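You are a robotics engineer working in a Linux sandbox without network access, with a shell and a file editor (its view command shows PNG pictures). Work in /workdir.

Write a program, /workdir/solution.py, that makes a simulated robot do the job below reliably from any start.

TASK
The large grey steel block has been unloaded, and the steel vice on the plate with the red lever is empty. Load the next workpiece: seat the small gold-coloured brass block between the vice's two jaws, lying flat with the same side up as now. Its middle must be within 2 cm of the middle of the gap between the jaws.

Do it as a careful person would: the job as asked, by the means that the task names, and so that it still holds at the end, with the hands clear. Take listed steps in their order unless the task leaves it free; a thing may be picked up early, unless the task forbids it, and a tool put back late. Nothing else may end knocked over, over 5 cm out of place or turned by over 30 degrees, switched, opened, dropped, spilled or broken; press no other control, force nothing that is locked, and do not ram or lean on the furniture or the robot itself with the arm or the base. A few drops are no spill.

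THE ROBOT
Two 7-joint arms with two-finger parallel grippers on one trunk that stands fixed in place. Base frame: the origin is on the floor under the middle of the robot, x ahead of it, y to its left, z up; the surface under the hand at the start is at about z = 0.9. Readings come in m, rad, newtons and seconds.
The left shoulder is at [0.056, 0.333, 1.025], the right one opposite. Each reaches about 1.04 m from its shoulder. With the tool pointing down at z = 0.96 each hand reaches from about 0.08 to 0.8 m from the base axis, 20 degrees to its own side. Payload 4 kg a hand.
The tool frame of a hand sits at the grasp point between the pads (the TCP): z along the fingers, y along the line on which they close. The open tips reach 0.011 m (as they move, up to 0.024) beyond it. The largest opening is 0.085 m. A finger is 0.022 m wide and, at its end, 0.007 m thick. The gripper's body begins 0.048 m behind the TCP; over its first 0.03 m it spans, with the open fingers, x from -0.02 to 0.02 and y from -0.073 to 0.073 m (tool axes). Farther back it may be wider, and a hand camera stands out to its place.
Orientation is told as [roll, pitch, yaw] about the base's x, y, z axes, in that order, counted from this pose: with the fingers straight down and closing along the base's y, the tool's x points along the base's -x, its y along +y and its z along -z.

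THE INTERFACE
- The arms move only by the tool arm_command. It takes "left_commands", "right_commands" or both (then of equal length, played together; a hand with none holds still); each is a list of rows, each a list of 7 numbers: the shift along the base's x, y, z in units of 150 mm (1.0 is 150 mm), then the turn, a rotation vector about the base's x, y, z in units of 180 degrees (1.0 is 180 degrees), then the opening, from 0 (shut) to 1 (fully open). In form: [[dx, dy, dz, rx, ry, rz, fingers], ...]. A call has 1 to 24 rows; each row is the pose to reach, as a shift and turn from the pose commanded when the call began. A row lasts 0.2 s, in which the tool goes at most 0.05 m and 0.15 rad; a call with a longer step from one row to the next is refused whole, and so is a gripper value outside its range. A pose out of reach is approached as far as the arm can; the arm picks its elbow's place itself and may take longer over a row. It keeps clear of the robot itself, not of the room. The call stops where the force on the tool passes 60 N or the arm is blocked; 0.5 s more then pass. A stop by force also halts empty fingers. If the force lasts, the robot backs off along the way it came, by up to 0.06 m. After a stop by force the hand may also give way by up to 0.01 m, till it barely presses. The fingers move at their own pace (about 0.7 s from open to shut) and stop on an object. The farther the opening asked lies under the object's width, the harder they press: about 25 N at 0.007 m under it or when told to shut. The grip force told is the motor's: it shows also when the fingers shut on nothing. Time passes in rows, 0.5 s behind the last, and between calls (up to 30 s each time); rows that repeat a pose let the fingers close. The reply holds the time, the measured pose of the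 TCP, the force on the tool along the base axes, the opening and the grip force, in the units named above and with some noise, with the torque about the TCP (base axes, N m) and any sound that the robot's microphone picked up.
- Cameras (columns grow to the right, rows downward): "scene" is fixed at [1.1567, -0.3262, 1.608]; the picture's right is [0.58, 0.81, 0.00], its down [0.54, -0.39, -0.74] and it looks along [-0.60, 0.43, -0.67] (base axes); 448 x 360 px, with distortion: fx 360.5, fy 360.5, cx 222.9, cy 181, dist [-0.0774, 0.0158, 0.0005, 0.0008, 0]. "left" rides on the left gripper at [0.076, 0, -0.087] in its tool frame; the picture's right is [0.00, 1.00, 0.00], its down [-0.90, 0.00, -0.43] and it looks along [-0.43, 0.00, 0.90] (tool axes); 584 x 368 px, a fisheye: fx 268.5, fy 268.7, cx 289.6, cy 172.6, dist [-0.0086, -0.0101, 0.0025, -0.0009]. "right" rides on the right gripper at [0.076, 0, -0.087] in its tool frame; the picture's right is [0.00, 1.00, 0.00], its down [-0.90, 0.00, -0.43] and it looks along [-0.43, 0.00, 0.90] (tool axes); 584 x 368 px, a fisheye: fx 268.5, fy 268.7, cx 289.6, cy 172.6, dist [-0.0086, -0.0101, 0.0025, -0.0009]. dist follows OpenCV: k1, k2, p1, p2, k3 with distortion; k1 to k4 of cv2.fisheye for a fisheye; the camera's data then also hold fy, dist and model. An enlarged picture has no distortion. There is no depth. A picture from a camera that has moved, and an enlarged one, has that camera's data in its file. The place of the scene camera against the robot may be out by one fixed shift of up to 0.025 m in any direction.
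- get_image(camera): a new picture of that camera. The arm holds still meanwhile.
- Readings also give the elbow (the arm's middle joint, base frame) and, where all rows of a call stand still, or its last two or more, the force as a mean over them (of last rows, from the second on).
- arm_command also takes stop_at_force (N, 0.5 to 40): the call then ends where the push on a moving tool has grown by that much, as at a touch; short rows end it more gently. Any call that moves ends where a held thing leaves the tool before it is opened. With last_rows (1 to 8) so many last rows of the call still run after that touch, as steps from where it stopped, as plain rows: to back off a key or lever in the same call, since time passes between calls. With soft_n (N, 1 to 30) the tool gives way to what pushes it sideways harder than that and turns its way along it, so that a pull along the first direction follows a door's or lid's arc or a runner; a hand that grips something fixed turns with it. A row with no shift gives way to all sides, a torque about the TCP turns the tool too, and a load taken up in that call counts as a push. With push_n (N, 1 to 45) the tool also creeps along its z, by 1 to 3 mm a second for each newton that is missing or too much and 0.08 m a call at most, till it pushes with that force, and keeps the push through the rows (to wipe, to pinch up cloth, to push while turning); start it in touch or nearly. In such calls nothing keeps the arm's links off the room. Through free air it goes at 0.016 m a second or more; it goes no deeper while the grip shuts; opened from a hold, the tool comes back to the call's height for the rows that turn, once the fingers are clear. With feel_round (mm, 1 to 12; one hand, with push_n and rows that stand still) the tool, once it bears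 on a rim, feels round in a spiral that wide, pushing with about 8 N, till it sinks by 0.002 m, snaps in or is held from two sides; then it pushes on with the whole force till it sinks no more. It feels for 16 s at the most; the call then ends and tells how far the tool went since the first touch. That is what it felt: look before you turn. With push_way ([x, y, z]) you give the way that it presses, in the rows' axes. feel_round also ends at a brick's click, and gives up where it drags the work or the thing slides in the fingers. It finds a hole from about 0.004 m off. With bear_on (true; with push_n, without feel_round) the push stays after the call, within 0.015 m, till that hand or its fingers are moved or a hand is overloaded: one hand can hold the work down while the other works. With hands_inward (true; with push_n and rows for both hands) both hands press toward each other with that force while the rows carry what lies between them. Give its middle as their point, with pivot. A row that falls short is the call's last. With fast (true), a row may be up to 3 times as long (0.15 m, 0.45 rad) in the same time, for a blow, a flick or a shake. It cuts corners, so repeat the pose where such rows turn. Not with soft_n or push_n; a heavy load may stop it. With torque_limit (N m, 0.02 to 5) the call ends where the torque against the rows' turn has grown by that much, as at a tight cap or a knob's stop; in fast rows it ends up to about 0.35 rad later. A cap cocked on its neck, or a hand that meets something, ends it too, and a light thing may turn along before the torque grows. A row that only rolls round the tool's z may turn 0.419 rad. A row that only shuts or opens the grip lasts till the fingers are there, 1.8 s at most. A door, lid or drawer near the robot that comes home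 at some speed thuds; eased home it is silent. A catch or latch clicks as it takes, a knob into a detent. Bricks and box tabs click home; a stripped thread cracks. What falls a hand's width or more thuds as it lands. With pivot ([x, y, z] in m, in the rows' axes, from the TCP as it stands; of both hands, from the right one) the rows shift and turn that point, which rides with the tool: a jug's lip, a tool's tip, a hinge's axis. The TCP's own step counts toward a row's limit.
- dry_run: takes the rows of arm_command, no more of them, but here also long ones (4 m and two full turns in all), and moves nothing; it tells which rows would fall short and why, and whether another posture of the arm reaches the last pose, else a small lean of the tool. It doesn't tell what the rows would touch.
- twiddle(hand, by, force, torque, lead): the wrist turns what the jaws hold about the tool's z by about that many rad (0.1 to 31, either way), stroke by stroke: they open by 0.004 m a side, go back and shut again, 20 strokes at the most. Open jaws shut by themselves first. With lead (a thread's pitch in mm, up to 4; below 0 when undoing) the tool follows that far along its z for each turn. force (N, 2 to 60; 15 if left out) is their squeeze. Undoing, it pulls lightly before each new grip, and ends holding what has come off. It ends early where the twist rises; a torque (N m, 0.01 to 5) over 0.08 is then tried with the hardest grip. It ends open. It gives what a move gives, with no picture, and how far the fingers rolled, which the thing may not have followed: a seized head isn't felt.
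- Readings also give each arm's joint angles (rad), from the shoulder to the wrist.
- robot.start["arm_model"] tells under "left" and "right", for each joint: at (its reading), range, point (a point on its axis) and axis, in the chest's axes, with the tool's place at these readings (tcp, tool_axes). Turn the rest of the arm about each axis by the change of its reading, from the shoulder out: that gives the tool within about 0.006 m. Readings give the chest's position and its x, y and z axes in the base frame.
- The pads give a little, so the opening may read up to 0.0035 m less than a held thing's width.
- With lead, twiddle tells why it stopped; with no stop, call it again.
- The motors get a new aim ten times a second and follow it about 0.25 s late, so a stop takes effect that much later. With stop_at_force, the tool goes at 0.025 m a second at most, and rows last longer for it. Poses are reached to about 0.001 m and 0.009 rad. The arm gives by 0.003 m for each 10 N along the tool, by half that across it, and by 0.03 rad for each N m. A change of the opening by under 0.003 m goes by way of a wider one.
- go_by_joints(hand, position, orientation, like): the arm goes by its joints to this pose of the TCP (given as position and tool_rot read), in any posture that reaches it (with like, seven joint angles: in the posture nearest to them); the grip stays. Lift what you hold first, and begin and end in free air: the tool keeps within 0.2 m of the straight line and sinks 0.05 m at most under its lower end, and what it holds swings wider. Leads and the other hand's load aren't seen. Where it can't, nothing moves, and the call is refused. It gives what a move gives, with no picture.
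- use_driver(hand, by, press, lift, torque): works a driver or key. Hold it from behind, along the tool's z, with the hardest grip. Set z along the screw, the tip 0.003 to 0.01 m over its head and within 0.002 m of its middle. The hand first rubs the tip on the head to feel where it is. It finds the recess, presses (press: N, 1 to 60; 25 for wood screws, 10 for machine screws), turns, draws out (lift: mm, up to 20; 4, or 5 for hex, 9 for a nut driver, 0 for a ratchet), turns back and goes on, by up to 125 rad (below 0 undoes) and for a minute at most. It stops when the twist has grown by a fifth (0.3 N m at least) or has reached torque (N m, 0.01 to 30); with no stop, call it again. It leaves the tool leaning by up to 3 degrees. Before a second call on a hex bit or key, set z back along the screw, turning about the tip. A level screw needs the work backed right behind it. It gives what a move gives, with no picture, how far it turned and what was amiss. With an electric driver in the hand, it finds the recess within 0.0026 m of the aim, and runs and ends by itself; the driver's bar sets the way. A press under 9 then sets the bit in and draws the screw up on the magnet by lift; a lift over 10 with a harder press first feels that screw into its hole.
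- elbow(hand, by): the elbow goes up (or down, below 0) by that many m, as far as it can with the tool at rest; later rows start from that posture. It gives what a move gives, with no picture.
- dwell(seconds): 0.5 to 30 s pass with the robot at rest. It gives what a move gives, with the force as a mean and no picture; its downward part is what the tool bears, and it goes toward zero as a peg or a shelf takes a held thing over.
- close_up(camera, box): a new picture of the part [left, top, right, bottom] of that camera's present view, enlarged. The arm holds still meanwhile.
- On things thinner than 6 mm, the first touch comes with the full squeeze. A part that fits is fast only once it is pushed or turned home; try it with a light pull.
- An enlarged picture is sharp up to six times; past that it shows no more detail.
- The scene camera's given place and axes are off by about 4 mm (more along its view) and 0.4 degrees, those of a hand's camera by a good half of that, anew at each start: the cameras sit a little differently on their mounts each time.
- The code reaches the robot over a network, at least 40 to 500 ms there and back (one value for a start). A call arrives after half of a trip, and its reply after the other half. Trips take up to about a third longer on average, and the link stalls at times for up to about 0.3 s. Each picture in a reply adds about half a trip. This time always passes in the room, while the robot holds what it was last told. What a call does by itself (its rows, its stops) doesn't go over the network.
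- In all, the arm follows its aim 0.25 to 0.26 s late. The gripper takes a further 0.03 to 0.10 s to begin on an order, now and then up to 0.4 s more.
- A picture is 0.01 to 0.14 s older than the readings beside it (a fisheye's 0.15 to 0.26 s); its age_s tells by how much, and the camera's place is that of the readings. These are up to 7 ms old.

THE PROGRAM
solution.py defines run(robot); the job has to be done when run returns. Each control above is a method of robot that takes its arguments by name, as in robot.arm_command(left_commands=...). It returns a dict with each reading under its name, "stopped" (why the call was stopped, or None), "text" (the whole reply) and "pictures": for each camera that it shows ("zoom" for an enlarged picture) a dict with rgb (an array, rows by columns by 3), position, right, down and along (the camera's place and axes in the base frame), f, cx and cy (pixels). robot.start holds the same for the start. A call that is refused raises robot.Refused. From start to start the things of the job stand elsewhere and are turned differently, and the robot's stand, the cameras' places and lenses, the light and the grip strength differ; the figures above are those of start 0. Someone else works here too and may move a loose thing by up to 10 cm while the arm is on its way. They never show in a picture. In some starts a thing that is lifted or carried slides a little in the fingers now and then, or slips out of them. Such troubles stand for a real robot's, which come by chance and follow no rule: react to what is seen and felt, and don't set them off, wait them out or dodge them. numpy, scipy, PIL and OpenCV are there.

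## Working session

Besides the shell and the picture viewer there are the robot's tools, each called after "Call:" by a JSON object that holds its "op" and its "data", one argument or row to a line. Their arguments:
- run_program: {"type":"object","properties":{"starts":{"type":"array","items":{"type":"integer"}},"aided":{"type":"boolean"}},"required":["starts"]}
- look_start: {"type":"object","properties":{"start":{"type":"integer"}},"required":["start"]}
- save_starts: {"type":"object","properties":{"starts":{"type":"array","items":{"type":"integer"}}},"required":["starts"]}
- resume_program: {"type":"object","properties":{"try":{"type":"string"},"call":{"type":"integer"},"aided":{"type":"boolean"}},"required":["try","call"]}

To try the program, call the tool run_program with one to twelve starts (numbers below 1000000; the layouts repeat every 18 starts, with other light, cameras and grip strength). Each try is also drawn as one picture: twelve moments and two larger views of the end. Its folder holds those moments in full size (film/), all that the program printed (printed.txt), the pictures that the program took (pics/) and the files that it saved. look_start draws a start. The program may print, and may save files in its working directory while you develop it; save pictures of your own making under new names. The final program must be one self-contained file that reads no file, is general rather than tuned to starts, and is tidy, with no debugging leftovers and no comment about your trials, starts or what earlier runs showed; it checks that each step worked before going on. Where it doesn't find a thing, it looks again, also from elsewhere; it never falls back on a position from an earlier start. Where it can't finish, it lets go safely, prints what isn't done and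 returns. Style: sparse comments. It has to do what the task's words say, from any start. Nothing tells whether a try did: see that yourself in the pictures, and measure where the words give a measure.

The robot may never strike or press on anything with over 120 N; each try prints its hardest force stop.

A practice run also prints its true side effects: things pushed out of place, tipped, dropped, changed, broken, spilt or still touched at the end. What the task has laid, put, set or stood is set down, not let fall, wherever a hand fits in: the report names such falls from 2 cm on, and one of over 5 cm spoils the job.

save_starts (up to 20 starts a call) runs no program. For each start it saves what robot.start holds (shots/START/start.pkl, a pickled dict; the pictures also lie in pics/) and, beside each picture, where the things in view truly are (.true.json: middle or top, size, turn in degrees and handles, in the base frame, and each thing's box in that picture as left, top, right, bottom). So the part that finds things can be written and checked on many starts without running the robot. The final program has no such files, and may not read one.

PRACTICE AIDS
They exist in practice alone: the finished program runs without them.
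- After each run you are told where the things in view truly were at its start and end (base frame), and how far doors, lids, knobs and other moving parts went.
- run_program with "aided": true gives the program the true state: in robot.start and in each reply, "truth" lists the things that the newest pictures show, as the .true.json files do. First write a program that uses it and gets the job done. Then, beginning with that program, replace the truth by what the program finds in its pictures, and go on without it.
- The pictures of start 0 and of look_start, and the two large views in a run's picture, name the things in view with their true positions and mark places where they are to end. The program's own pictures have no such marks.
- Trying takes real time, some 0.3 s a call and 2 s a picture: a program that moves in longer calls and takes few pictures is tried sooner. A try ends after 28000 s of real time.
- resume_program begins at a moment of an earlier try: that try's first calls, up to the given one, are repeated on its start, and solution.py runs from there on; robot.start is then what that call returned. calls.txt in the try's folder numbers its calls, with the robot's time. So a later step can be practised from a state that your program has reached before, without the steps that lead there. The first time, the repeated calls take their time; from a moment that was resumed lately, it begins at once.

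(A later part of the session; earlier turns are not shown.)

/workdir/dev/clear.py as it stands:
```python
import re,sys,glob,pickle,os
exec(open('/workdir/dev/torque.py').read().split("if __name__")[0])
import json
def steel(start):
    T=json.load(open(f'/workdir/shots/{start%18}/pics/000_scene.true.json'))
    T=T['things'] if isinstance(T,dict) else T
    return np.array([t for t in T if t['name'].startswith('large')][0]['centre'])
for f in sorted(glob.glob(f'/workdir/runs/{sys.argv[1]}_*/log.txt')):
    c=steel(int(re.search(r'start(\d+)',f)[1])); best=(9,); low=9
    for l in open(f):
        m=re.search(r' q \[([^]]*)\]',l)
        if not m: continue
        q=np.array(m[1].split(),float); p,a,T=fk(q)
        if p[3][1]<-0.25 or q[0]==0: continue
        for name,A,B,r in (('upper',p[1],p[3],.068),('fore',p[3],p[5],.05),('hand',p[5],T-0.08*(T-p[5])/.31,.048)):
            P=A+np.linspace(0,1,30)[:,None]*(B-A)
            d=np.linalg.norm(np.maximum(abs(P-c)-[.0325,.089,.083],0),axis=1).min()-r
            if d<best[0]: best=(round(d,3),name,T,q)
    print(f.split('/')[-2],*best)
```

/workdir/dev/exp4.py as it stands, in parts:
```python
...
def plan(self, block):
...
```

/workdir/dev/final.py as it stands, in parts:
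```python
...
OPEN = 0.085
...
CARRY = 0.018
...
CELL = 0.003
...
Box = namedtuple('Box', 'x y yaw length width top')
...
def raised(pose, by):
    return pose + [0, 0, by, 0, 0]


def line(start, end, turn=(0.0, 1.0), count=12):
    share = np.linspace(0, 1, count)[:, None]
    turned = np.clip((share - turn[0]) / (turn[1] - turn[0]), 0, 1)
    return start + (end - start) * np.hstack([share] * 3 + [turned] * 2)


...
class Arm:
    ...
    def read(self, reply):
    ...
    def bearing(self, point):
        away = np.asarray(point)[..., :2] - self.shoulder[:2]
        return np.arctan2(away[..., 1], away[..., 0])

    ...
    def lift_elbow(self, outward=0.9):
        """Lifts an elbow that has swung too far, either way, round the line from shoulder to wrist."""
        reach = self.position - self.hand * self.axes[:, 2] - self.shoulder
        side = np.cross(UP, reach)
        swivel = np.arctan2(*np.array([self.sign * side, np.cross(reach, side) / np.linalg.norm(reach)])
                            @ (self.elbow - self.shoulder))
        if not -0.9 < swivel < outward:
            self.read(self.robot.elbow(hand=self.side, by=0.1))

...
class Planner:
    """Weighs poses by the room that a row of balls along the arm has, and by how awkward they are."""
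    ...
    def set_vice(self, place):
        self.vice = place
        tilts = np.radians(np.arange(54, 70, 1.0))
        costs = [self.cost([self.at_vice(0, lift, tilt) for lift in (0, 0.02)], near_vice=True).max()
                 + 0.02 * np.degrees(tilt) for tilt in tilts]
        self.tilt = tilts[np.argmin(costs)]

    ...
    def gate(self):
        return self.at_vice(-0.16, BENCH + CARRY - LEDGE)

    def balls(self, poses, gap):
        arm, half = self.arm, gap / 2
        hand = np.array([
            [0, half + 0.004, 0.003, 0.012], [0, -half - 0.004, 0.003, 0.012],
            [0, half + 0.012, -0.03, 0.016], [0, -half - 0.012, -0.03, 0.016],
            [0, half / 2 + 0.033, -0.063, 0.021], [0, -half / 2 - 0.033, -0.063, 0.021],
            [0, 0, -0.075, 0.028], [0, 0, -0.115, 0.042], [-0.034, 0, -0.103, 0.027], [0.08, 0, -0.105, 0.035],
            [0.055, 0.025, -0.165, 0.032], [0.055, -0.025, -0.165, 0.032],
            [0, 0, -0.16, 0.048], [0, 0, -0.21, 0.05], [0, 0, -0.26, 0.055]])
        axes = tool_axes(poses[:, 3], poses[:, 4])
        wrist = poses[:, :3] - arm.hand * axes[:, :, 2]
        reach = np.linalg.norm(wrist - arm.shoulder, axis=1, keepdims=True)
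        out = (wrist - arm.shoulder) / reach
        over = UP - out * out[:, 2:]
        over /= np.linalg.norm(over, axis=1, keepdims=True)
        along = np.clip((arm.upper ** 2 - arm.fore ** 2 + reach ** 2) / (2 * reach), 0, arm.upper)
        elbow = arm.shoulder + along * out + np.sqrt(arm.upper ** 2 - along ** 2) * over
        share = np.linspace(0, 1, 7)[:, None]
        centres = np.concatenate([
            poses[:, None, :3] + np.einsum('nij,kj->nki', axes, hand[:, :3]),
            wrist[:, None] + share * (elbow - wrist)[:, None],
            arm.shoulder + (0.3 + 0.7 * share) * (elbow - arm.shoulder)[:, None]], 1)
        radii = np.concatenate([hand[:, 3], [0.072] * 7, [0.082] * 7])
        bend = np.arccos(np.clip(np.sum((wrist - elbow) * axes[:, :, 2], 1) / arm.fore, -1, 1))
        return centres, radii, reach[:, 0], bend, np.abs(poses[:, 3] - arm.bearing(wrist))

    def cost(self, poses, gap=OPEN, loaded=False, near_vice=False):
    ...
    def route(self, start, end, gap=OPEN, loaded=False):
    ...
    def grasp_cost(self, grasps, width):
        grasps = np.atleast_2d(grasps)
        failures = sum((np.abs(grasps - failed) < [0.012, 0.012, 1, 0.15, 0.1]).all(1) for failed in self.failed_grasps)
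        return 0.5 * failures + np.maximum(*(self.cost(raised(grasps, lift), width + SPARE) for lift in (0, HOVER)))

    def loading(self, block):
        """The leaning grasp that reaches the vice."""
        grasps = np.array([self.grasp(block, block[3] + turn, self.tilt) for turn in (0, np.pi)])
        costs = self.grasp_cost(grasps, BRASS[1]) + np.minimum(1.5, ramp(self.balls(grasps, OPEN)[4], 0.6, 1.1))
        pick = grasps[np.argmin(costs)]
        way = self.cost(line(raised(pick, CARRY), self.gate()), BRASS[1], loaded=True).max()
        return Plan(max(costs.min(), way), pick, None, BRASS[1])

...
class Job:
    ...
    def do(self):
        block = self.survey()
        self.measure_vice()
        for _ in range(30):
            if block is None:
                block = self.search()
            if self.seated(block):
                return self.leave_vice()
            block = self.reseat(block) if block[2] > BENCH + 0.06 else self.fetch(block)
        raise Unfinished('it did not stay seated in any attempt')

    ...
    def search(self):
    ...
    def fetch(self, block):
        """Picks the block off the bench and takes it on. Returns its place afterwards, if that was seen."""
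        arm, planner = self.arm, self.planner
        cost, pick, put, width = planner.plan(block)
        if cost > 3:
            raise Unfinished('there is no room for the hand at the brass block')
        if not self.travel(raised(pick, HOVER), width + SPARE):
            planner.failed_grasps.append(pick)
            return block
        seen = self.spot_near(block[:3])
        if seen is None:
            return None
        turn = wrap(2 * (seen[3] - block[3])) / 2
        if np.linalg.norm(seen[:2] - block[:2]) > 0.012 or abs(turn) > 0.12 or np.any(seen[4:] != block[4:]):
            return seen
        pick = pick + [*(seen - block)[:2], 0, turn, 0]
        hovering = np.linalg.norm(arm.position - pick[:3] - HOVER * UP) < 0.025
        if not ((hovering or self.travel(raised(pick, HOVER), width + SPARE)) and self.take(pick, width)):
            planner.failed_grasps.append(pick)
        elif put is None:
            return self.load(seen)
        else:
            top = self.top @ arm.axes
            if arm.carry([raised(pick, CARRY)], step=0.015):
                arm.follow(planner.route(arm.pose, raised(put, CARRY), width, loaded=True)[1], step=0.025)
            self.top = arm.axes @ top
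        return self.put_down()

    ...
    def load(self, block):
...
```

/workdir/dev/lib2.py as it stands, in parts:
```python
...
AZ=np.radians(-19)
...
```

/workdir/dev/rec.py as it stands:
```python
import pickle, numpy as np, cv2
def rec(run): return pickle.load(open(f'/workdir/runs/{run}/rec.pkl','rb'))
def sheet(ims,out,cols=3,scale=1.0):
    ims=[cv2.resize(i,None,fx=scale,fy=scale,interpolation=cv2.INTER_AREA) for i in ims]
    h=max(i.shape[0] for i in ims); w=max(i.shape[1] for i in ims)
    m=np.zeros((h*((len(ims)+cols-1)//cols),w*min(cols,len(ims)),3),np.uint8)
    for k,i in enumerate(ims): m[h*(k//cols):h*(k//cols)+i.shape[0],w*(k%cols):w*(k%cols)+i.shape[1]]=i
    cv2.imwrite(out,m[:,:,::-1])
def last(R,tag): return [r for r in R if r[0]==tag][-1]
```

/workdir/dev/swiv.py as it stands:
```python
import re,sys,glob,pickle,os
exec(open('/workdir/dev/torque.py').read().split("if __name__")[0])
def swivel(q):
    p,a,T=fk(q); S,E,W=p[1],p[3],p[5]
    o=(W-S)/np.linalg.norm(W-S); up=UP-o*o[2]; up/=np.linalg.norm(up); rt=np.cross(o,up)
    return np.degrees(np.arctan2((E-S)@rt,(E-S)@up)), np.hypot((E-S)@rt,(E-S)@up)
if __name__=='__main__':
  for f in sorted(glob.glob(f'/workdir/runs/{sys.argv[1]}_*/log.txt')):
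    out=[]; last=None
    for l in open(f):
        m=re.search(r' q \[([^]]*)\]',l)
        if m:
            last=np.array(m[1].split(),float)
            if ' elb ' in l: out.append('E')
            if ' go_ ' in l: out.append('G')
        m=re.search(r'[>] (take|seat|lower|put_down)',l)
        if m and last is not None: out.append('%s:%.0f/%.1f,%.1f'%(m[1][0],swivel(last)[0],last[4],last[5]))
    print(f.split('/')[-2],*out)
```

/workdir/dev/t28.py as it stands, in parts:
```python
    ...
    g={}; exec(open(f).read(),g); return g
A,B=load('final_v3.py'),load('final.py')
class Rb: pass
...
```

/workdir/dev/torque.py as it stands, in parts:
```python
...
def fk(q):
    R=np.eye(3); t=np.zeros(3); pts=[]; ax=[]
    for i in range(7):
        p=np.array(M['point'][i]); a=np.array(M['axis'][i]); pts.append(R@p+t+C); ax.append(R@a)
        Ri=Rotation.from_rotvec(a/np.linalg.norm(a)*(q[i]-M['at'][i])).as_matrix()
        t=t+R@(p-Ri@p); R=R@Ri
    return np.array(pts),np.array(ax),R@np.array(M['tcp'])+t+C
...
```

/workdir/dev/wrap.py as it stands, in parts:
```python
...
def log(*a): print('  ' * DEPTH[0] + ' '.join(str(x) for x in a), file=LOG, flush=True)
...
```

```bash
cd /workdir/dev; for r in 016 017 021 023; do python clear.py $r; done 2>&1 | cut -c1-150; python swiv.py 023 | cut -c1-900; python - <<'E'
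import sys; sys.argv=['',''] 
exec(open('/workdir/dev/swiv.py').read().split("if __name__=='__main__':\n  for f")[0])
for q in ([-0.162,1.18,-1.038,0.724,0.483,0.976,0.742],[-0.112,1.086,-0.946,0.698,0.487,1.044,0.557],[-0.145,1.133,-0.92,0.817,0.496,0.904,0.559],[0.269,0.955,-0.084,0.869,0.192,0.229,-0.134],[-0.244,0.068,-0.757,2.288,-0.077,0.396,0.253],[-0.159,0.902,-0.492,1.628,0.527,-0.344,0.033]):
    p,a,T=fk(np.array(q)); print(swivel(np.array(q)),p[3],np.linalg.norm(p[5]-p[1]))
E
```

```text
016_start37 0.05 upper [ 0.948 -0.001  1.038] [ 0.384  1.038  0.026  0.742  0.197  0.25  -0.241]
016_start39 0.051 upper [0.898 0.    1.037] [ 0.522  0.937  0.325  0.864 -0.33   0.393  0.077]
016_start41 0.049 upper [ 0.896 -0.001  1.035] [ 0.684  0.991  0.766  0.915 -1.016  0.468  0.466]
016_start42 0.035 upper [0.9   0.001 1.031] [ 0.37   0.988 -0.108  0.688  0.3    0.593 -0.271]
016_start43 0.003 hand [0.408 0.188 0.983] [ 0.017  0.264 -0.461  1.798  0.129  1.11  -0.106]
016_start44 0.041 upper [ 0.897 -0.048  1.034] [ 0.44   0.972 -0.087  0.846  0.646  0.328 -0.644]
017_start43 0.033 hand [0.406 0.162 0.986] [ 0.141  0.433 -0.438  1.573  0.145  1.386 -0.211]
017_start48 0.047 upper [0.899 0.    1.034] [ 0.55   0.963  0.436  0.813 -0.48   0.478  0.148]
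017_start49 0.052 upper [ 0.949 -0.001  1.033] [ 0.552  1.061  0.508  0.812  2.197 -0.218 -2.609]
017_start50 0.054 upper [0.897 0.051 1.034] [ 0.326  0.892 -0.003  0.908  0.059  0.407 -0.066]
017_start51 0.052 upper [0.897 0.002 1.034] [ 0.634  0.963  0.623  0.918  2.29  -0.414 -2.744]
017_start52 0.044 upper [0.899 0.001 1.039] [ 0.496  0.965  0.298  0.733 -0.244  0.557  0.003]
021_start100 0.051 upper [0.897 0.    1.033] [ 0.473  0.927  0.187  0.887 -0.101  0.349 -0.063]
021_start101 0.038 upper [0.897 0.051 1.034] [ 0.126  0.955 -0.567  0.895  0.916  0.522 -0.565]
021_start102 0.056 upper [0.893 0.001 1.036] [ 0.618  0.939  0.543  0.944 -0.733  0.363  0.342]
021_start103 0.057 upper [0.943 0.001 1.031] [ 0.408  1.016  0.08   0.866  0.379  0.093 -0.466]
021_start104 0.036 upper [0.899 0.051 1.04 ] [ 0.115  0.962 -0.597  0.874  0.911  0.534 -0.532]
021_start105 0.037 hand [0.344 0.126 0.984] [-0.01   0.251 -0.773  1.861  0.197  1.112  0.574]
021_start106 0.043 upper [ 0.649 -0.076  0.926] [ 0.286  0.942 -0.459  0.915  0.056  1.058  0.855]
021_start107 0.014 upper [ 0.673 -0.09   0.927] [ 0.084  1.066 -0.86   0.953  0.278  0.92   0.85 ]
021_start108 0.037 fore [0.629 0.083 0.923] [ 0.52   0.648  0.065  2.204 -0.148 -0.824  0.005]
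023_start100 0.05 upper [ 0.898 -0.     1.027] [ 0.442  0.93   0.099  0.908  0.087  0.307 -0.195]
023_start102 0.055 upper [0.895 0.    1.036] [ 0.496  0.915  0.232  0.922 -0.176  0.316 -0.016]
023_start103 0.008 upper [0.825 0.032 0.925] [ 0.033  1.171 -0.588  0.592 -0.021  1.002  0.965]
023_start104 0.044 upper [0.771 0.064 0.927] [ 0.454  0.963 -0.012  0.784  0.298  1.072 -0.754]
023_start108 0.009 upper [0.827 0.091 0.951] [-0.162  1.18  -1.038  0.724  0.483  0.976  0.742]
023_start100 G t:-2/0.1,0.9 p:-16/0.1,1.2 t:19/0.1,0.3 p:30/-0.1,0.7 t:28/-0.1,0.9 p:11/-0.1,0.4 t:17/-0.1,-0.1 s:7/0.1,-0.0 l:3/0.1,0.3
023_start102 G t:-2/0.2,0.6 p:-9/0.0,0.8 t:-11/-0.0,0.4 p:30/-0.1,0.7 t:28/-0.1,0.9 p:5/-0.1,0.4 t:4/-0.1,-0.2 s:6/-0.2,-0.1 l:10/-0.2,0.3
023_start103 G E t:-21/-0.1,1.3 p:12/-0.1,1.0 t:15/-0.0,0.5 p:-33/-0.0,1.0 t:-36/-0.1,0.9 p:23/-0.3,0.2 t:27/-0.3,-0.3 s:9/0.1,-0.3 l:2/0.2,0.1
023_start104 G t:-3/-0.1,1.2 p:-7/0.0,1.6 t:7/0.7,0.4 p:7/0.5,0.7 t:-3/0.3,1.2 p:-3/0.3,0.9 t:23/0.7,0.1 s:8/1.8,-0.1 l:35/2.0,-0.5
023_start108 G t:4/-0.2,0.6 p:-17/0.3,1.0 t:-4/0.4,0.5 p:-16/0.4,0.5 t:-15/0.5,0.5 p:-56/0.5,1.0 t:-50/0.5,1.0 p:-33/0.6,0.6 t:-25/0.6,-0.2 p:-2/-0.1,-0.2 t:-4/-0.0,-0.3 p:-4/-0.0,-0.4 t:-4/-0.0,-0.3 p:-5/0.0,-0.4 t:-5/0.0,-0.3 p:-2/-0.1,-0.2 t:-9/0.0,0.7 p:-35/-0.0,0.8 t:2/0.3,0.9 p:3/0.3,0.8 E t:-52/-0.3,0.7 p:-13/0.5,1.8 t:-23/-0.0,1.1 p:-3/0.0,0.9 t:-9/0.0,-0.3 p:-10/0.1,-0.5 t:-7/0.1,1.1 p:-14/0.0,0.7 t:-8/0.1,0.8 p:-16/0.0,0.7 E t:27/0.8,0.9 p:-6/-0.3,1.8 t:-13/-0.0,0.8 p:-4/0.1,0.9 t:-4/0.1,-0.3 p:-4/0.1,-0.5 t:-5/0.1,0.6 p:-21/0.0,0.4 t:-4/0.2,0.9 p:-19/0.1,0.7 t:-13/-0.2,1.9 p:22/0.9,1.0 t:-37/0.5,0.9 p:-12/0.6,0.8 E t:-70/0.2,0.7 p:-71/0.2,0.6 E t:-43/-0.5,0.8 p:-5/0.4,1.8 t:5/0.2,0.8 p:-6/0.1,0.9 t:-3/0.1,-0.3 p:-1/0.0,-0.2 t:-1/0.0,-0.3 p:-2/0.0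,-0.4 t:-4/0.1,-0.3 s:-1/0.0,-0.2 p:-1/0.0,-0.2 t:-10/0.1,-0.3 p:-3/-0.1,-0.2 t:-2/-0.1,-0.3 p:-3/-0.1,-0.2
(np.float64(-55.82909873807428), np.float64(0.129475929269627)) [0.44  0.401 1.19 ] 0.6868749582906237
(np.float64(-49.8438239049538), np.float64(0.12499967056137554)) [0.427 0.379 1.225] 0.690268178770786
(np.float64(-48.56770308036605), np.float64(0.1446876919121662)) [0.434 0.392 1.208] 0.6742495433548998
(np.float64(-5.363807298308826), np.float64(0.15139121168845796)) [0.392 0.244 1.268] 0.6681118944993532
(np.float64(-3.2638211144208507), np.float64(0.3125279520884145)) [0.082 0.343 1.445] 0.3162375131006394
(np.float64(-22.636497440716024), np.float64(0.2594821707999687)) [0.383 0.388 1.288] 0.5087547574161395
```

```bash
cd /workdir/dev; grep -h -B1 -A1 " elb " ../runs/02[1-3]_*/log.txt ../runs/01[6-9]_*/log.txt ../runs/020_*/log.txt | grep " q " | cut -c1-175 | head -70; grep -n -B3 -A12 "#228" ../runs/023_start108/log.txt | grep -v fit_brass | cut -c1-200
```

```text
    #26 t=65.1 arm 20 [0.6563 0.0522 0.9812] [ 0.002  1.163 -2.974] q [ 1.515  1.052  1.274  1.845 -0.864  0.021 -0.253] F [-0.6, 0.0, -0.5] w 0.0747 
    #27 t=69.5 elb 0 [0.6562 0.0521 0.9809] [ 0.002  1.163 -2.974] q [ 1.513  1.045  1.267  1.845 -0.641  0.016 -0.473] F [-0.5, -0.2, -0.3] w 0.0747 
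    #16 t=42.2 arm 20 [0.5646 0.0859 0.9867] [0.002 0.419 1.213] q [-0.278  1.033 -1.375  1.15   0.63   1.438  1.108] F [-1.0, -0.2, -0.3] w 0.0741 
    #17 t=44.7 elb 0 [0.5648 0.0855 0.9866] [0.002 0.419 1.215] q [-0.019  0.724 -0.496  1.162 -0.103  1.318  1.588] F [0.3, -0.3, -0.1] w 0.0741 
    #117 t=326.6 arm 19 [0.6062 0.1395 0.9931] [-0.007  1.082  1.765] q [-0.81   1.264 -1.492  1.602  0.377  0.698  1.07 ] F [0.1, -0.6, -0.8] w 0.0742 
    #118 t=329.2 elb 0 [0.6062 0.1394 0.9931] [-0.009  1.082  1.765] q [-0.75   1.016 -1.134  1.606 -0.283  0.691  1.602] F [0.0, 0.5, 0.0] w 0.0742 
    #167 t=481.5 arm 19 [0.6102 0.1271 0.9827] [-0.007  1.077 -2.431] q [ 1.484  1.087  1.295  1.599  0.033  0.721 -1.389] F [-0.9, 0.3, -1.0] w 0.0846 
    #168 t=484.4 elb 0 [0.6104 0.1275 0.9831] [-0.005  1.077 -2.432] q [ 1.229  0.805  0.674  1.588  0.799  0.913 -1.988] F [0.4, 0.2, 1.1] w 0.0846 
    #238 t=703.8 arm 19 [0.6056 0.1409 0.9878] [0.    1.08  1.773] q [-0.803  1.426 -1.689  1.609  0.73   0.799  0.801] F [0.0, 0.3, -0.1] w 0.085 
    #239 t=706.2 elb 0 [0.6057 0.1409 0.9878] [-0.002  1.078  1.772] q [-0.806  1.199 -1.395  1.609  0.206  0.67   1.211] F [0.0, -0.3, -0.3] w 0.085 
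    #248 t=732.0 arm 3 [0.6118 0.1343 0.9872] [-0.009  1.084  1.745] q [-0.778  1.213 -1.393  1.573  0.206  0.693  1.227] F [0.3, -0.4, 0.2] w 0.0835 
    #249 t=734.8 elb 0 [0.6119 0.1343 0.987 ] [-0.009  1.084  1.745] q [-0.665  0.942 -0.949  1.576 -0.518  0.764  1.799] F [-0.6, 0.9, 0.6] w 0.0835 
    #28 t=73.8 arm 20 [0.6607 0.0539 0.9814] [-0.005  1.14  -2.976] q [ 1.496  1.035  1.265  1.822 -0.597  0.052 -0.497] F [0.0, -0.6, -0.1] w 0.0749 
    #29 t=79.2 elb 0 [0.6616 0.0541 0.9817] [-0.005  1.14  -2.976] q [ 1.375  0.859  0.967  1.813  1.466  0.248 -2.426] F [-0.5, -0.6, -0.6] w 0.0749 
        #37 t=95.0 elb 0 [0.7954 0.0527 1.0456] [0.01  1.171 2.852] q [ 0.244  0.667 -0.241  1.581  2.56   0.333 -2.503] F [0.6, -0.1, -7.6] w 0.0498 
        #38 t=97.8 arm 7 [0.8426 0.0358 1.0435] [0.01  1.171 2.852] q [ 0.307  0.757 -0.145  1.384  2.449  0.225 -2.417] F [0.4, 0.0, -7.9] w 0.0498 
    #66 t=171.5 arm 19 [0.5562 0.0802 0.9829] [-0.009  1.082  1.756] q [-0.73   1.037 -1.244  1.806 -0.182  0.45   1.485] F [-0.7, -0.8, 0.1] w 0.0849 
    #67 t=174.2 elb 0 [0.556  0.0801 0.9828] [-0.009  1.082  1.747] q [-0.48   0.733 -0.674  1.808 -1.021  0.752  2.175] F [0.2, 0.4, -1.1] w 0.0849 
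    #26 t=69.8 arm 20 [0.6599 0.0533 0.9824] [-0.012  1.133 -2.977] q [ 1.499  1.033  1.272  1.815 -0.572  0.07  -0.518] F [-1.1, -0.2, 0.7] w 0.0748 
    #27 t=75.1 elb 0 [0.6602 0.0536 0.9825] [-0.012  1.133 -2.977] q [ 1.321  0.805  0.855  1.808  1.494  0.335 -2.407] F [-0.1, 0.5, -0.9] w 0.0748 
        #68 t=174.5 elb 0 [0.7973 0.0523 1.0464] [0.    1.171 2.843] q [ 0.354  0.653 -0.061  1.58  -0.407 -0.286  0.386] F [-0.6, -1.0, -8.5] w 0.05 
        #69 t=176.6 arm 7 [0.8423 0.0355 1.0435] [0.015 1.159 2.857] q [ 0.4    0.747  0.021  1.382 -0.457 -0.161  0.398] F [0.2, 0.5, -7.2] w 0.05 
      #48 t=117.8 elb 0 [0.8606 0.012  1.0426] [0.002 0.998 2.836] q [ 0.288  0.831 -0.258  1.087  0.834  0.318 -0.731] F [-0.2, 0.4, -7.9] w 0.0501 
      #49 t=119.8 arm 3 [0.8597 0.0115 1.0467] [0.    1.019 2.843] q [ 0.318  0.817 -0.202  1.11   0.85   0.283 -0.785] F [-0.3, -0.1, -7.9] w 0.0501 
    #26 t=68.5 arm 20 [0.6581 0.0529 0.9813] [-0.01   1.134 -2.974] q [ 1.503  1.035  1.272  1.819 -0.532  0.068 -0.564] F [-0.2, -0.5, 0.4] w 0.0749 
    #27 t=73.8 elb 0 [0.6583 0.0529 0.9811] [-0.01   1.134 -2.976] q [ 1.293  0.785  0.796  1.81   1.525  0.382 -2.424] F [0.8, 0.0, 0.1] w 0.0749 
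    #26 t=71.4 arm 20 [0.6265 0.0596 0.9808] [ 0.002  1.204 -2.967] q [ 1.6    1.075  1.307  1.944 -0.56  -0.037 -0.604] F [-0.2, -0.3, 0.6] w 0.0748 
    #27 t=74.9 elb 0 [0.6267 0.0597 0.9808] [ 0.     1.204 -2.967] q [ 1.384  0.792  0.819  1.937 -1.388 -0.469  0.417] F [-0.6, 0.1, -0.1] w 0.0748 
    #69 t=175.0 arm 13 [0.6581 0.0486 0.9826] [-0.012  1.201  3.056] q [ 1.477  1.058  1.328  2.014  0.389 -0.429 -1.381] F [1.2, 0.2, 0.5] w 0.075 
    #70 t=178.2 elb 0 [0.6584 0.0486 0.9822] [-0.014  1.201  3.056] q [ 1.293  0.792  0.904  2.009 -0.394 -0.442 -0.374] F [0.3, 0.2, -0.4] w 0.075 
    #26 t=67.6 arm 20 [0.6607 0.0548 0.9815] [-0.002  1.131 -2.971] q [ 1.491  1.025  1.262  1.82  -0.581  0.058 -0.508] F [0.0, 1.3, -0.2] w 0.0748 
    #27 t=72.9 elb 0 [0.6608 0.0548 0.9814] [-0.002  1.131 -2.972] q [ 1.337  0.82   0.894  1.813  1.496  0.3   -2.424] F [-0.8, 0.2, -0.2] w 0.0748 
951-  > plan [0.6215 0.1307 0.9233 2.3    0.     1.5708]
952-  < plan Plan(cost=np.float64(1.0862773235452305), pick=array([ 0.6204,  0.1319,  0.9317, -0.8416,  0.4189]), put=array([0.608 , 0.1266, 0.9317, 0.1905, 0.4189]), width=np.float64(0.03)) 
953-  > travel [ 0.6204  0.1319  0.9917 -0.8416  0.4189] 0.054
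954:    #228 t=672.0 arm 19 [0.62   0.132  0.9938] [0.005 0.424 2.309] q [-0.347  0.691 -1.002  1.457  0.511  0.895  0.171] F [-0.4, 0.8, 0.6] w 0.0538 
955-  < travel True 
956-  > spot
957-    #229 PIC left [0.62, 0.127, 0.925] 132.0 90
961-    > oriented
962-    < oriented [0.6237 0.126  0.9208 2.3043 0.     1.5708] 
963-  < spot [0.6237 0.126  0.9208 2.3043 0.     1.5708] 
964-  > take [ 0.6226  0.1272  0.9317 -0.8373  0.4189] 0.03
965-    #230 t=678.5 arm 17 [0.6227 0.1278 0.9309] [-0.005  0.416  2.297] q [-0.297  0.752 -0.915  1.545  0.579  0.749  0.131] F [-0.1, -0.5, -1.7] w 0.0538 
966-    #231 t=680.1 arm 1 [0.6224 0.1271 0.9314] [-0.003  0.416  2.297] q [-0.297  0.752 -0.915  1.545  0.578  0.749  0.131] F [-0.9, -1.2, 0.6] w 0.03 
```

```bash
cd /workdir/dev; cat > t29.py <<'E'
import re,sys,glob
exec(open('/workdir/dev/swiv.py').read().split("if __name__=='__main__':\n  for f")[0])
D=[]
for f in sorted(glob.glob('/workdir/runs/01[6-9]_*/log.txt')+glob.glob('/workdir/runs/02*_*/log.txt')):
    for l in open(f):
        m=re.search(r'(arm|elb) \d+ \[([^]]*)\] \[([^]]*)\] q \[([^]]*)\]',l)
        if not m or m[1]=='elb': continue
        P,r,q=(np.array(m[k].split(),float) for k in (2,3,4))
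        if P[2]>1.0 or P[1]<-0.4 or abs(q[4])>1.4: continue
        p,a,T=fk(q); W=p[5]; S=p[1]
        az=(r[2]-np.pi+np.pi)%(2*np.pi)-np.pi; tilt=r[1]
        bw=np.arctan2(*(W-S)[[1,0]]); sw=(az-bw+np.pi)%(2*np.pi)-np.pi
        D.append((np.radians(swivel(q)[0]),sw,tilt,np.linalg.norm(W-S),p[3][2]))
D=np.array(D); s=np.sin(D[:,1])*np.sin(D[:,2]); s2=D[:,1]*np.sin(D[:,2]); print(len(D))
for name,X in (('sin',[s]),('lin',[s2]),('sin+c',[s,s*0+1]),('sin+sw',[s,D[:,1]]),('reach',[s,s*(D[:,3]-.6)])):
    X=np.array(X).T; c=np.linalg.lstsq(X,D[:,0],rcond=None)[0]; e=D[:,0]-X@c; print(name,c.round(2),'rms',np.degrees(e.std()).round(1),'of',np.degrees(D[:,0].std()).round(1))
import cv2
im=np.full((600,900,3),255,np.uint8)
for x,y,r in zip(s2,D[:,0],D[:,3]): cv2.circle(im,(int(450+x*350),int(300-y*200)),3,(255,0,0) if r<.55 else (0,160,0) if r<.63 else (0,0,255),-1)
for k in (-1,-.5,0,.5,1): cv2.line(im,(int(450+k*350),0),(int(450+k*350),600),(180,)*3); cv2.line(im,(0,int(300-k*200)),(900,int(300-k*200)),(180,)*3)
cv2.imwrite('o29.png',im)
E
python t29.py
```

```text
1180
sin [0.95] rms 14.4 of 22.9
lin [0.74] rms 15.0 of 22.9
sin+c [ 0.98 -0.07] rms 14.4 of 22.9
sin+sw [0.61 0.23] rms 13.2 of 22.9
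reach [ 0.92 -0.37] rms 14.4 of 22.9
```

View /workdir/dev/o29.png

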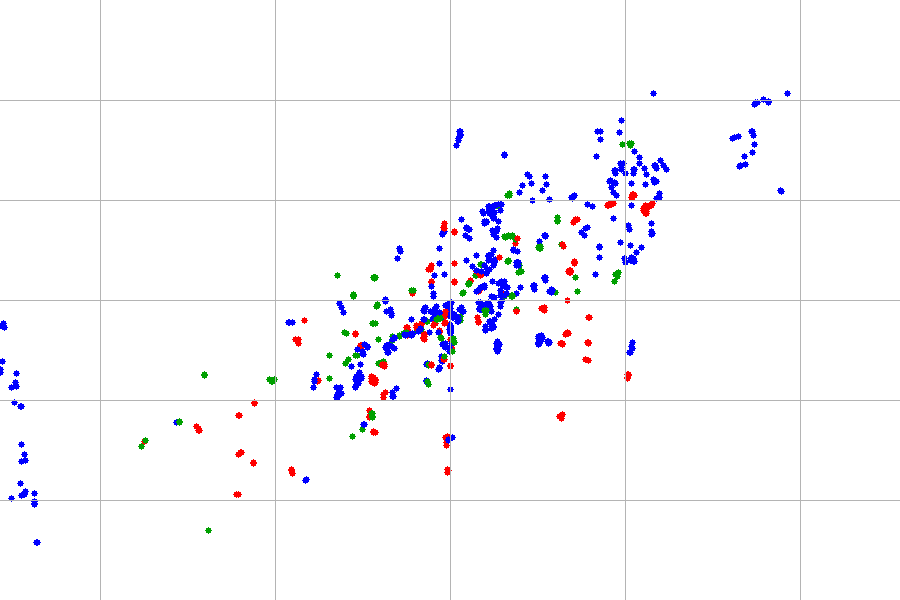

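```bash
cd /workdir/dev
python - <<'E'
s=open('final.py').read()
def rep(a,b):
    global s
    assert s.count(a)==1,a
    s=s.replace(a,b)
rep("""        if not -0.9 < swivel < outward:
""","""        if not -0.9 < swivel < (outward if self.elbow[2] > 1.3 else 0.15):
""")
rep("""        along = np.clip((arm.upper ** 2""","""        # A hand that leans inward swings the elbow outward and down.
        swing = poses[:, 3] - arm.bearing(wrist)
        swivel = np.maximum(0, -1.2 * arm.sign * np.sin(swing) * np.sin(poses[:, 4]))[:, None]
        over = np.cos(swivel) * over + arm.sign * np.sin(swivel) * np.cross(over, out)
        along = np.clip((arm.upper ** 2""")
rep("bend, np.abs(poses[:, 3] - arm.bearing(wrist))","bend, np.abs(swing)")
rep("for _ in range(30):","for _ in range(100):")
rep("""            self.top = arm.axes @ top
""","""            # A block that slipped may not have turned with the hand.
            self.top = arm.axes @ top + 0.4 * self.top
""")
open('final.py','w').write(s)
E
python - <<'E'
import pickle
exec(open('/workdir/dev/final.py').read())
class Rb: pass
rb=Rb(); rb.start=pickle.load(open('/workdir/shots/0/start.pkl','rb'))
P=Planner(Arm(rb,'left')); P.boxes.append(Box(.38,.35,np.pi/2,.178,.065,1.066))
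np.set_printoptions(precision=3,suppress=True)
for p in ([0.8265,0.0904,0.951,2.087-np.pi,0.702],[0.8216,0.1016,0.9274,2.229-np.pi,.626],[0.6056,0.1409,0.9878,1.773-np.pi,1.08],[.95,.05,1.035,-.3,1.1]):
    c=P.balls(np.array([p]),OPEN)[0]; print(c[0,-1],P.cost(np.array([p])))
E
export OMP_NUM_THREADS=1 OPENBLAS_NUM_THREADS=1; python t28.py;  python t27.py | awk '$9>2.2 || $7<1'
```

```text
[0.431 0.365 1.212] [1.072]
[0.42  0.351 1.235] [0.268]
[0.317 0.6   1.219] [1.073]
[0.395 0.225 1.249] [0.]
0 108 c 1.00 az -128 tilt   0 back  0 put [ 0.62  0.08 -1.9 ]  ||  c 0.73 az  -38 tilt  24 back  2 put [ 0.79  0.11 -0.33]
1 37 c 1.00 az  -42 tilt  12 back  1 put [ 0.63  0.07 -1.4 ]  ||  c 0.32 az   48 tilt  24 back 13 put [ 0.78  0.06 -0.33]
2 38 c 0.92 az  -36 tilt  12 back  1 put [0.53 0.05 0.19]  ||  c 1.02 az  -36 tilt  24 back  2 put [ 0.61  0.19 -0.86]
3 39 c 0.10 az   20 tilt  12 back  1 put [ 0.67  0.04 -0.08]  ||  c 0.00 az   20 tilt  12 back  1 put [ 0.66 -0.   -0.33]
4 40 c 0.18 az   -4 tilt  12 back  1 put [ 0.67  0.04 -0.08]  ||  c 0.18 az   -4 tilt  12 back  1 put [ 0.65  0.08 -0.08]
5 41 c 0.58 az  -12 tilt  12 back  1 put [ 0.6   0.02 -0.33]  ||  c 0.48 az  -12 tilt  12 back  1 put [ 0.68  0.08 -0.33]
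6 42 c 1.00 az   -9 tilt  12 back  1 put [ 0.61  0.06 -1.4 ]  ||  c 0.70 az  -99 tilt  24 back  2 put [ 0.74  0.06 -0.58]
7 43 c 0.10 az -113 tilt   0 back  0 put [ 0.55 -0.05 -1.9 ]  ||  c 0.02 az -113 tilt   0 back  0 put [ 0.6   0.02 -1.9 ]
8 44 c 0.15 az    3 tilt  12 back  1 put [ 0.63 -0.04 -0.33]  ||  c 0.07 az    3 tilt  12 back  1 put [ 0.59 -0.07 -0.33]
9 45 c 0.92 az  -97 tilt  12 back  1 put [ 0.53  0.05 -1.38]  ||  c 0.94 az   -7 tilt -12 back -1 put [ 0.6   0.24 -0.86]
10 100 c 0.26 az  -43 tilt  12 back  1 put [ 0.68  0.16 -1.4 ]  ||  c 0.16 az  -43 tilt  12 back  1 put [ 0.58  0.07 -1.65]
11 101 c 0.23 az   -1 tilt  12 back  1 put [ 0.67  0.09 -0.08]  ||  c 0.13 az   -1 tilt  12 back  1 put [ 0.69  0.16 -0.08]
12 102 c 0.78 az  -44 tilt  24 back  2 put [ 0.72  0.1  -0.58]  ||  c 0.67 az  -44 tilt  24 back  2 put [ 0.71  0.07 -0.58]
13 103 c 1.00 az  -20 tilt  12 back  1 put [ 0.66  0.06 -1.4 ]  ||  c 0.33 az -110 tilt  24 back 13 put [ 0.78  0.06 -0.08]
14 104 c 0.38 az  -82 tilt -24 back -2 put [ 0.58  0.11 -1.65]  ||  c 0.27 az  -82 tilt -24 back -2 put [ 0.58  0.11 -1.65]
15 105 c 0.22 az  -81 tilt -12 back -1 put [ 0.53  0.   -0.33]  ||  same
16 106 c 0.40 az   13 tilt  36 back  2 put [ 0.64  0.05 -1.65]  ||  c 0.53 az   13 tilt  36 back  2 put [0.69 0.11 0.99]
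17 107 c 0.19 az  -81 tilt  36 back  2 put [ 0.6  -0.07 -0.58]  ||  c 0.28 az    9 tilt  24 back  2 put [ 0.55 -0.05 -1.9 ]
105 (0, -0.02, 45, 0.0) clear -0 grasp 2.52 cost 2.52 back 13 relaz 45 tilt 36 w 50  2.1s
105 (0, -0.02, 135, 0.0) clear -0 grasp 2.35 cost 2.35 back 13 relaz -45 tilt 36 w 50  2.0s
105 (1, -0.02, 45, 0.0) clear -0 grasp 2.38 cost 2.38 back 14 relaz 45 tilt 48 w 30  2.9s
105 (1, -0.02, 67, 0.0) clear -2 grasp 1.87 cost 1.87 back 13 relaz -23 tilt 36 w 60  3.0s
105 (1, -0.02, 112, 0.0) clear -2 grasp 2.17 cost 2.17 back 13 relaz 22 tilt 36 w 60  3.0s
105 (1, -0.02, 135, 0.0) clear -0 grasp 2.28 cost 2.28 back 13 relaz -45 tilt 36 w 30  3.0s
105 (2, -0.02, 45, 0.0) clear -1 grasp 2.50 cost 2.50 back 13 relaz -45 tilt 36 w 30  3.0s
105 (2, -0.02, 135, 0.0) clear -1 grasp 2.72 cost 2.72 back 14 relaz 45 tilt 48 w 30  2.6s
108 (0, -0.02, 45, 0.0) clear -0 grasp 2.45 cost 2.45 back 14 relaz 45 tilt 48 w 50  1.8s
108 (0, -0.02, 135, 0.0) clear -0 grasp 2.94 cost 2.94 back 14 relaz -45 tilt 48 w 50  1.7s
108 (1, -0.02, 45, 0.0) clear -0 grasp 2.50 cost 2.50 back 14 relaz 45 tilt 48 w 30  2.6s
108 (1, -0.02, 67, 0.0) clear -2 grasp 1.59 cost 1.59 back 13 relaz -23 tilt 36 w 60  2.6s
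108 (1, -0.02, 112, 0.0) clear -2 grasp 2.15 cost 2.15 back 13 relaz 22 tilt 36 w 60  2.7s
108 (1, -0.02, 135, 0.0) clear -0 grasp 3.42 cost 3.44 back 14 relaz -45 tilt 48 w 30  2.7s
108 (2, -0.02, 45, 0.0) clear -8 grasp 3.21 cost 3.21 back 14 relaz 45 tilt 48 w 50  2.6s
108 (2, -0.02, 135, 0.0) clear -1 grasp 2.75 cost 2.75 back 14 relaz 45 tilt 48 w 30  2.4s
```

```bash
cd /workdir/dev; cat > t30.py <<'E'
from lib2 import *
import pickle,json
class Rb: pass
ims=[]
for run in sys.argv[1:]:
    run=glob.glob(f'/workdir/runs/{run}')[0]
    start=int(run.split('start')[1]); rb=Rb(); rb.start=pickle.load(open(f'/workdir/shots/{start%18}/start.pkl','rb'))
    T={t['name']:t for t in json.load(open(f'/workdir/shots/{start%18}/pics/000_scene.true.json'))['things']}
    P=Planner(Arm(rb,'left')); st=T['large grey steel block']['centre']
    P.boxes.append(Box(*st[:2],np.pi/2,.178,.065,1.066)); P.set_vice(np.array([*T['vice jaws']['top'],AZ,0,0]))
    P.room=np.load(f'{run}/room.npy').astype(float)
    l=[l for l in open(run+'/log.txt') if '> plan' in l][0]; b=np.array(l.split('[')[1].split(']')[0].split(),float)
    p=P.plan(b); print(run,b,p)
    spot=np.array([*p.put[:2],b[2],b[3]+p.put[3]-p.pick[3],0,0]); way,path=P.route(raised(p.pick,CARRY),raised(p.put,CARRY),p.width,loaded=True)
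    print(' first',P.grasp_cost(p.pick,p.width),'second',P.grasp_cost(p.put,p.width),'later',P.loading(spot),'way',way)
    im=cv2.cvtColor(np.clip(P.room*4000,0,255).astype(np.uint8),cv2.COLOR_GRAY2BGR)
    def dot(q,c,r=2): cv2.circle(im,(int((q[1]+.7)/CELL),int((q[0]-.1)/CELL)),r,c,-1)
    for q in path: dot(q,(0,0,255),1)
    dot(P.gate(),(0,200,0)); dot(P.vice,(255,0,0),4); dot(b,(0,200,255),4)
    ims.append(cv2.resize(im[::-1,::-1][60:,60:400],None,fx=1.7,fy=1.7))
cv2.imwrite('o30.png',np.hstack(ims))
E
python t30.py "014_start38" "014_start45"
```

```text
/workdir/runs/014_start38 [0.62 0.02 0.91 0.95 0.   0.  ] Plan(cost=np.float64(0.013561186657254249), pick=array([ 0.62,  0.02,  0.93, -0.62,  0.21]), put=array([ 0.65,  0.14,  0.93, -1.65,  0.21]), width=np.float64(0.06))
 first [0.] second [0.01] later Plan(cost=np.float64(0.013221810030142122), pick=array([ 0.65,  0.14,  0.92, -0.08,  0.94]), put=None, width=np.float64(0.05)) way 0.008189701410641239
/workdir/runs/014_start45 [0.36 0.   0.92 1.44 0.   0.  ] Plan(cost=np.float64(8.314995299543622e-06), pick=array([ 0.36,  0.  ,  0.93, -1.7 ,  0.21]), put=array([ 0.63, -0.03,  0.93, -0.58,  0.21]), width=np.float64(0.05))
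 first [0.] second [0.] later Plan(cost=np.float64(0.0), pick=array([ 0.63, -0.02,  0.92, -0.58,  0.94]), put=None, width=np.float64(0.05)) way 8.314995299543622e-06
```

View /workdir/dev/o30.png

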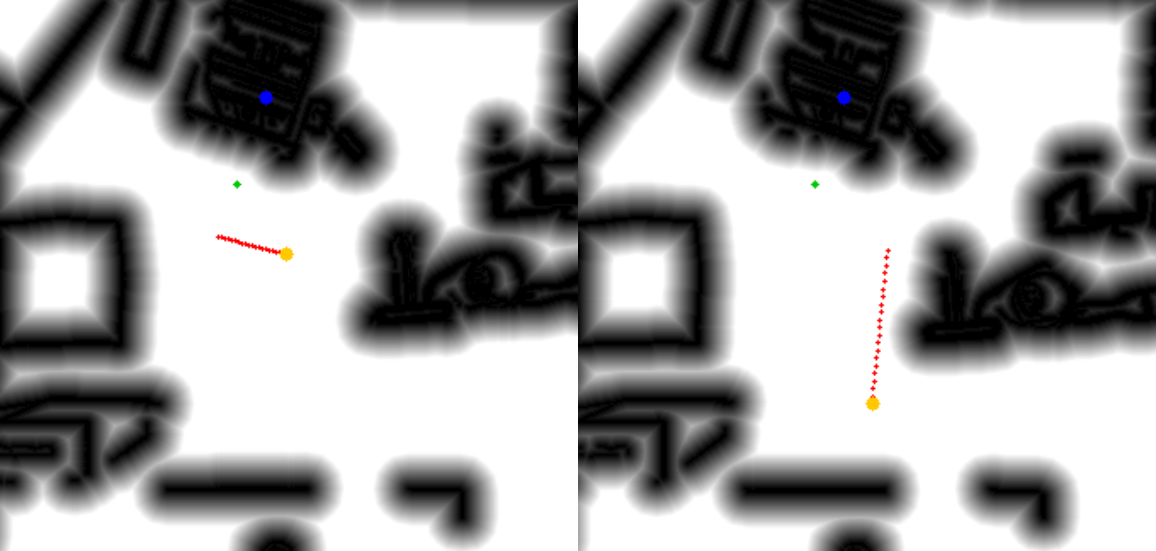

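```bash
cd /workdir/dev; cp final.py final_v4.py; cat final.py wrap.py > ../solution.py
```

```text
(no output)
```

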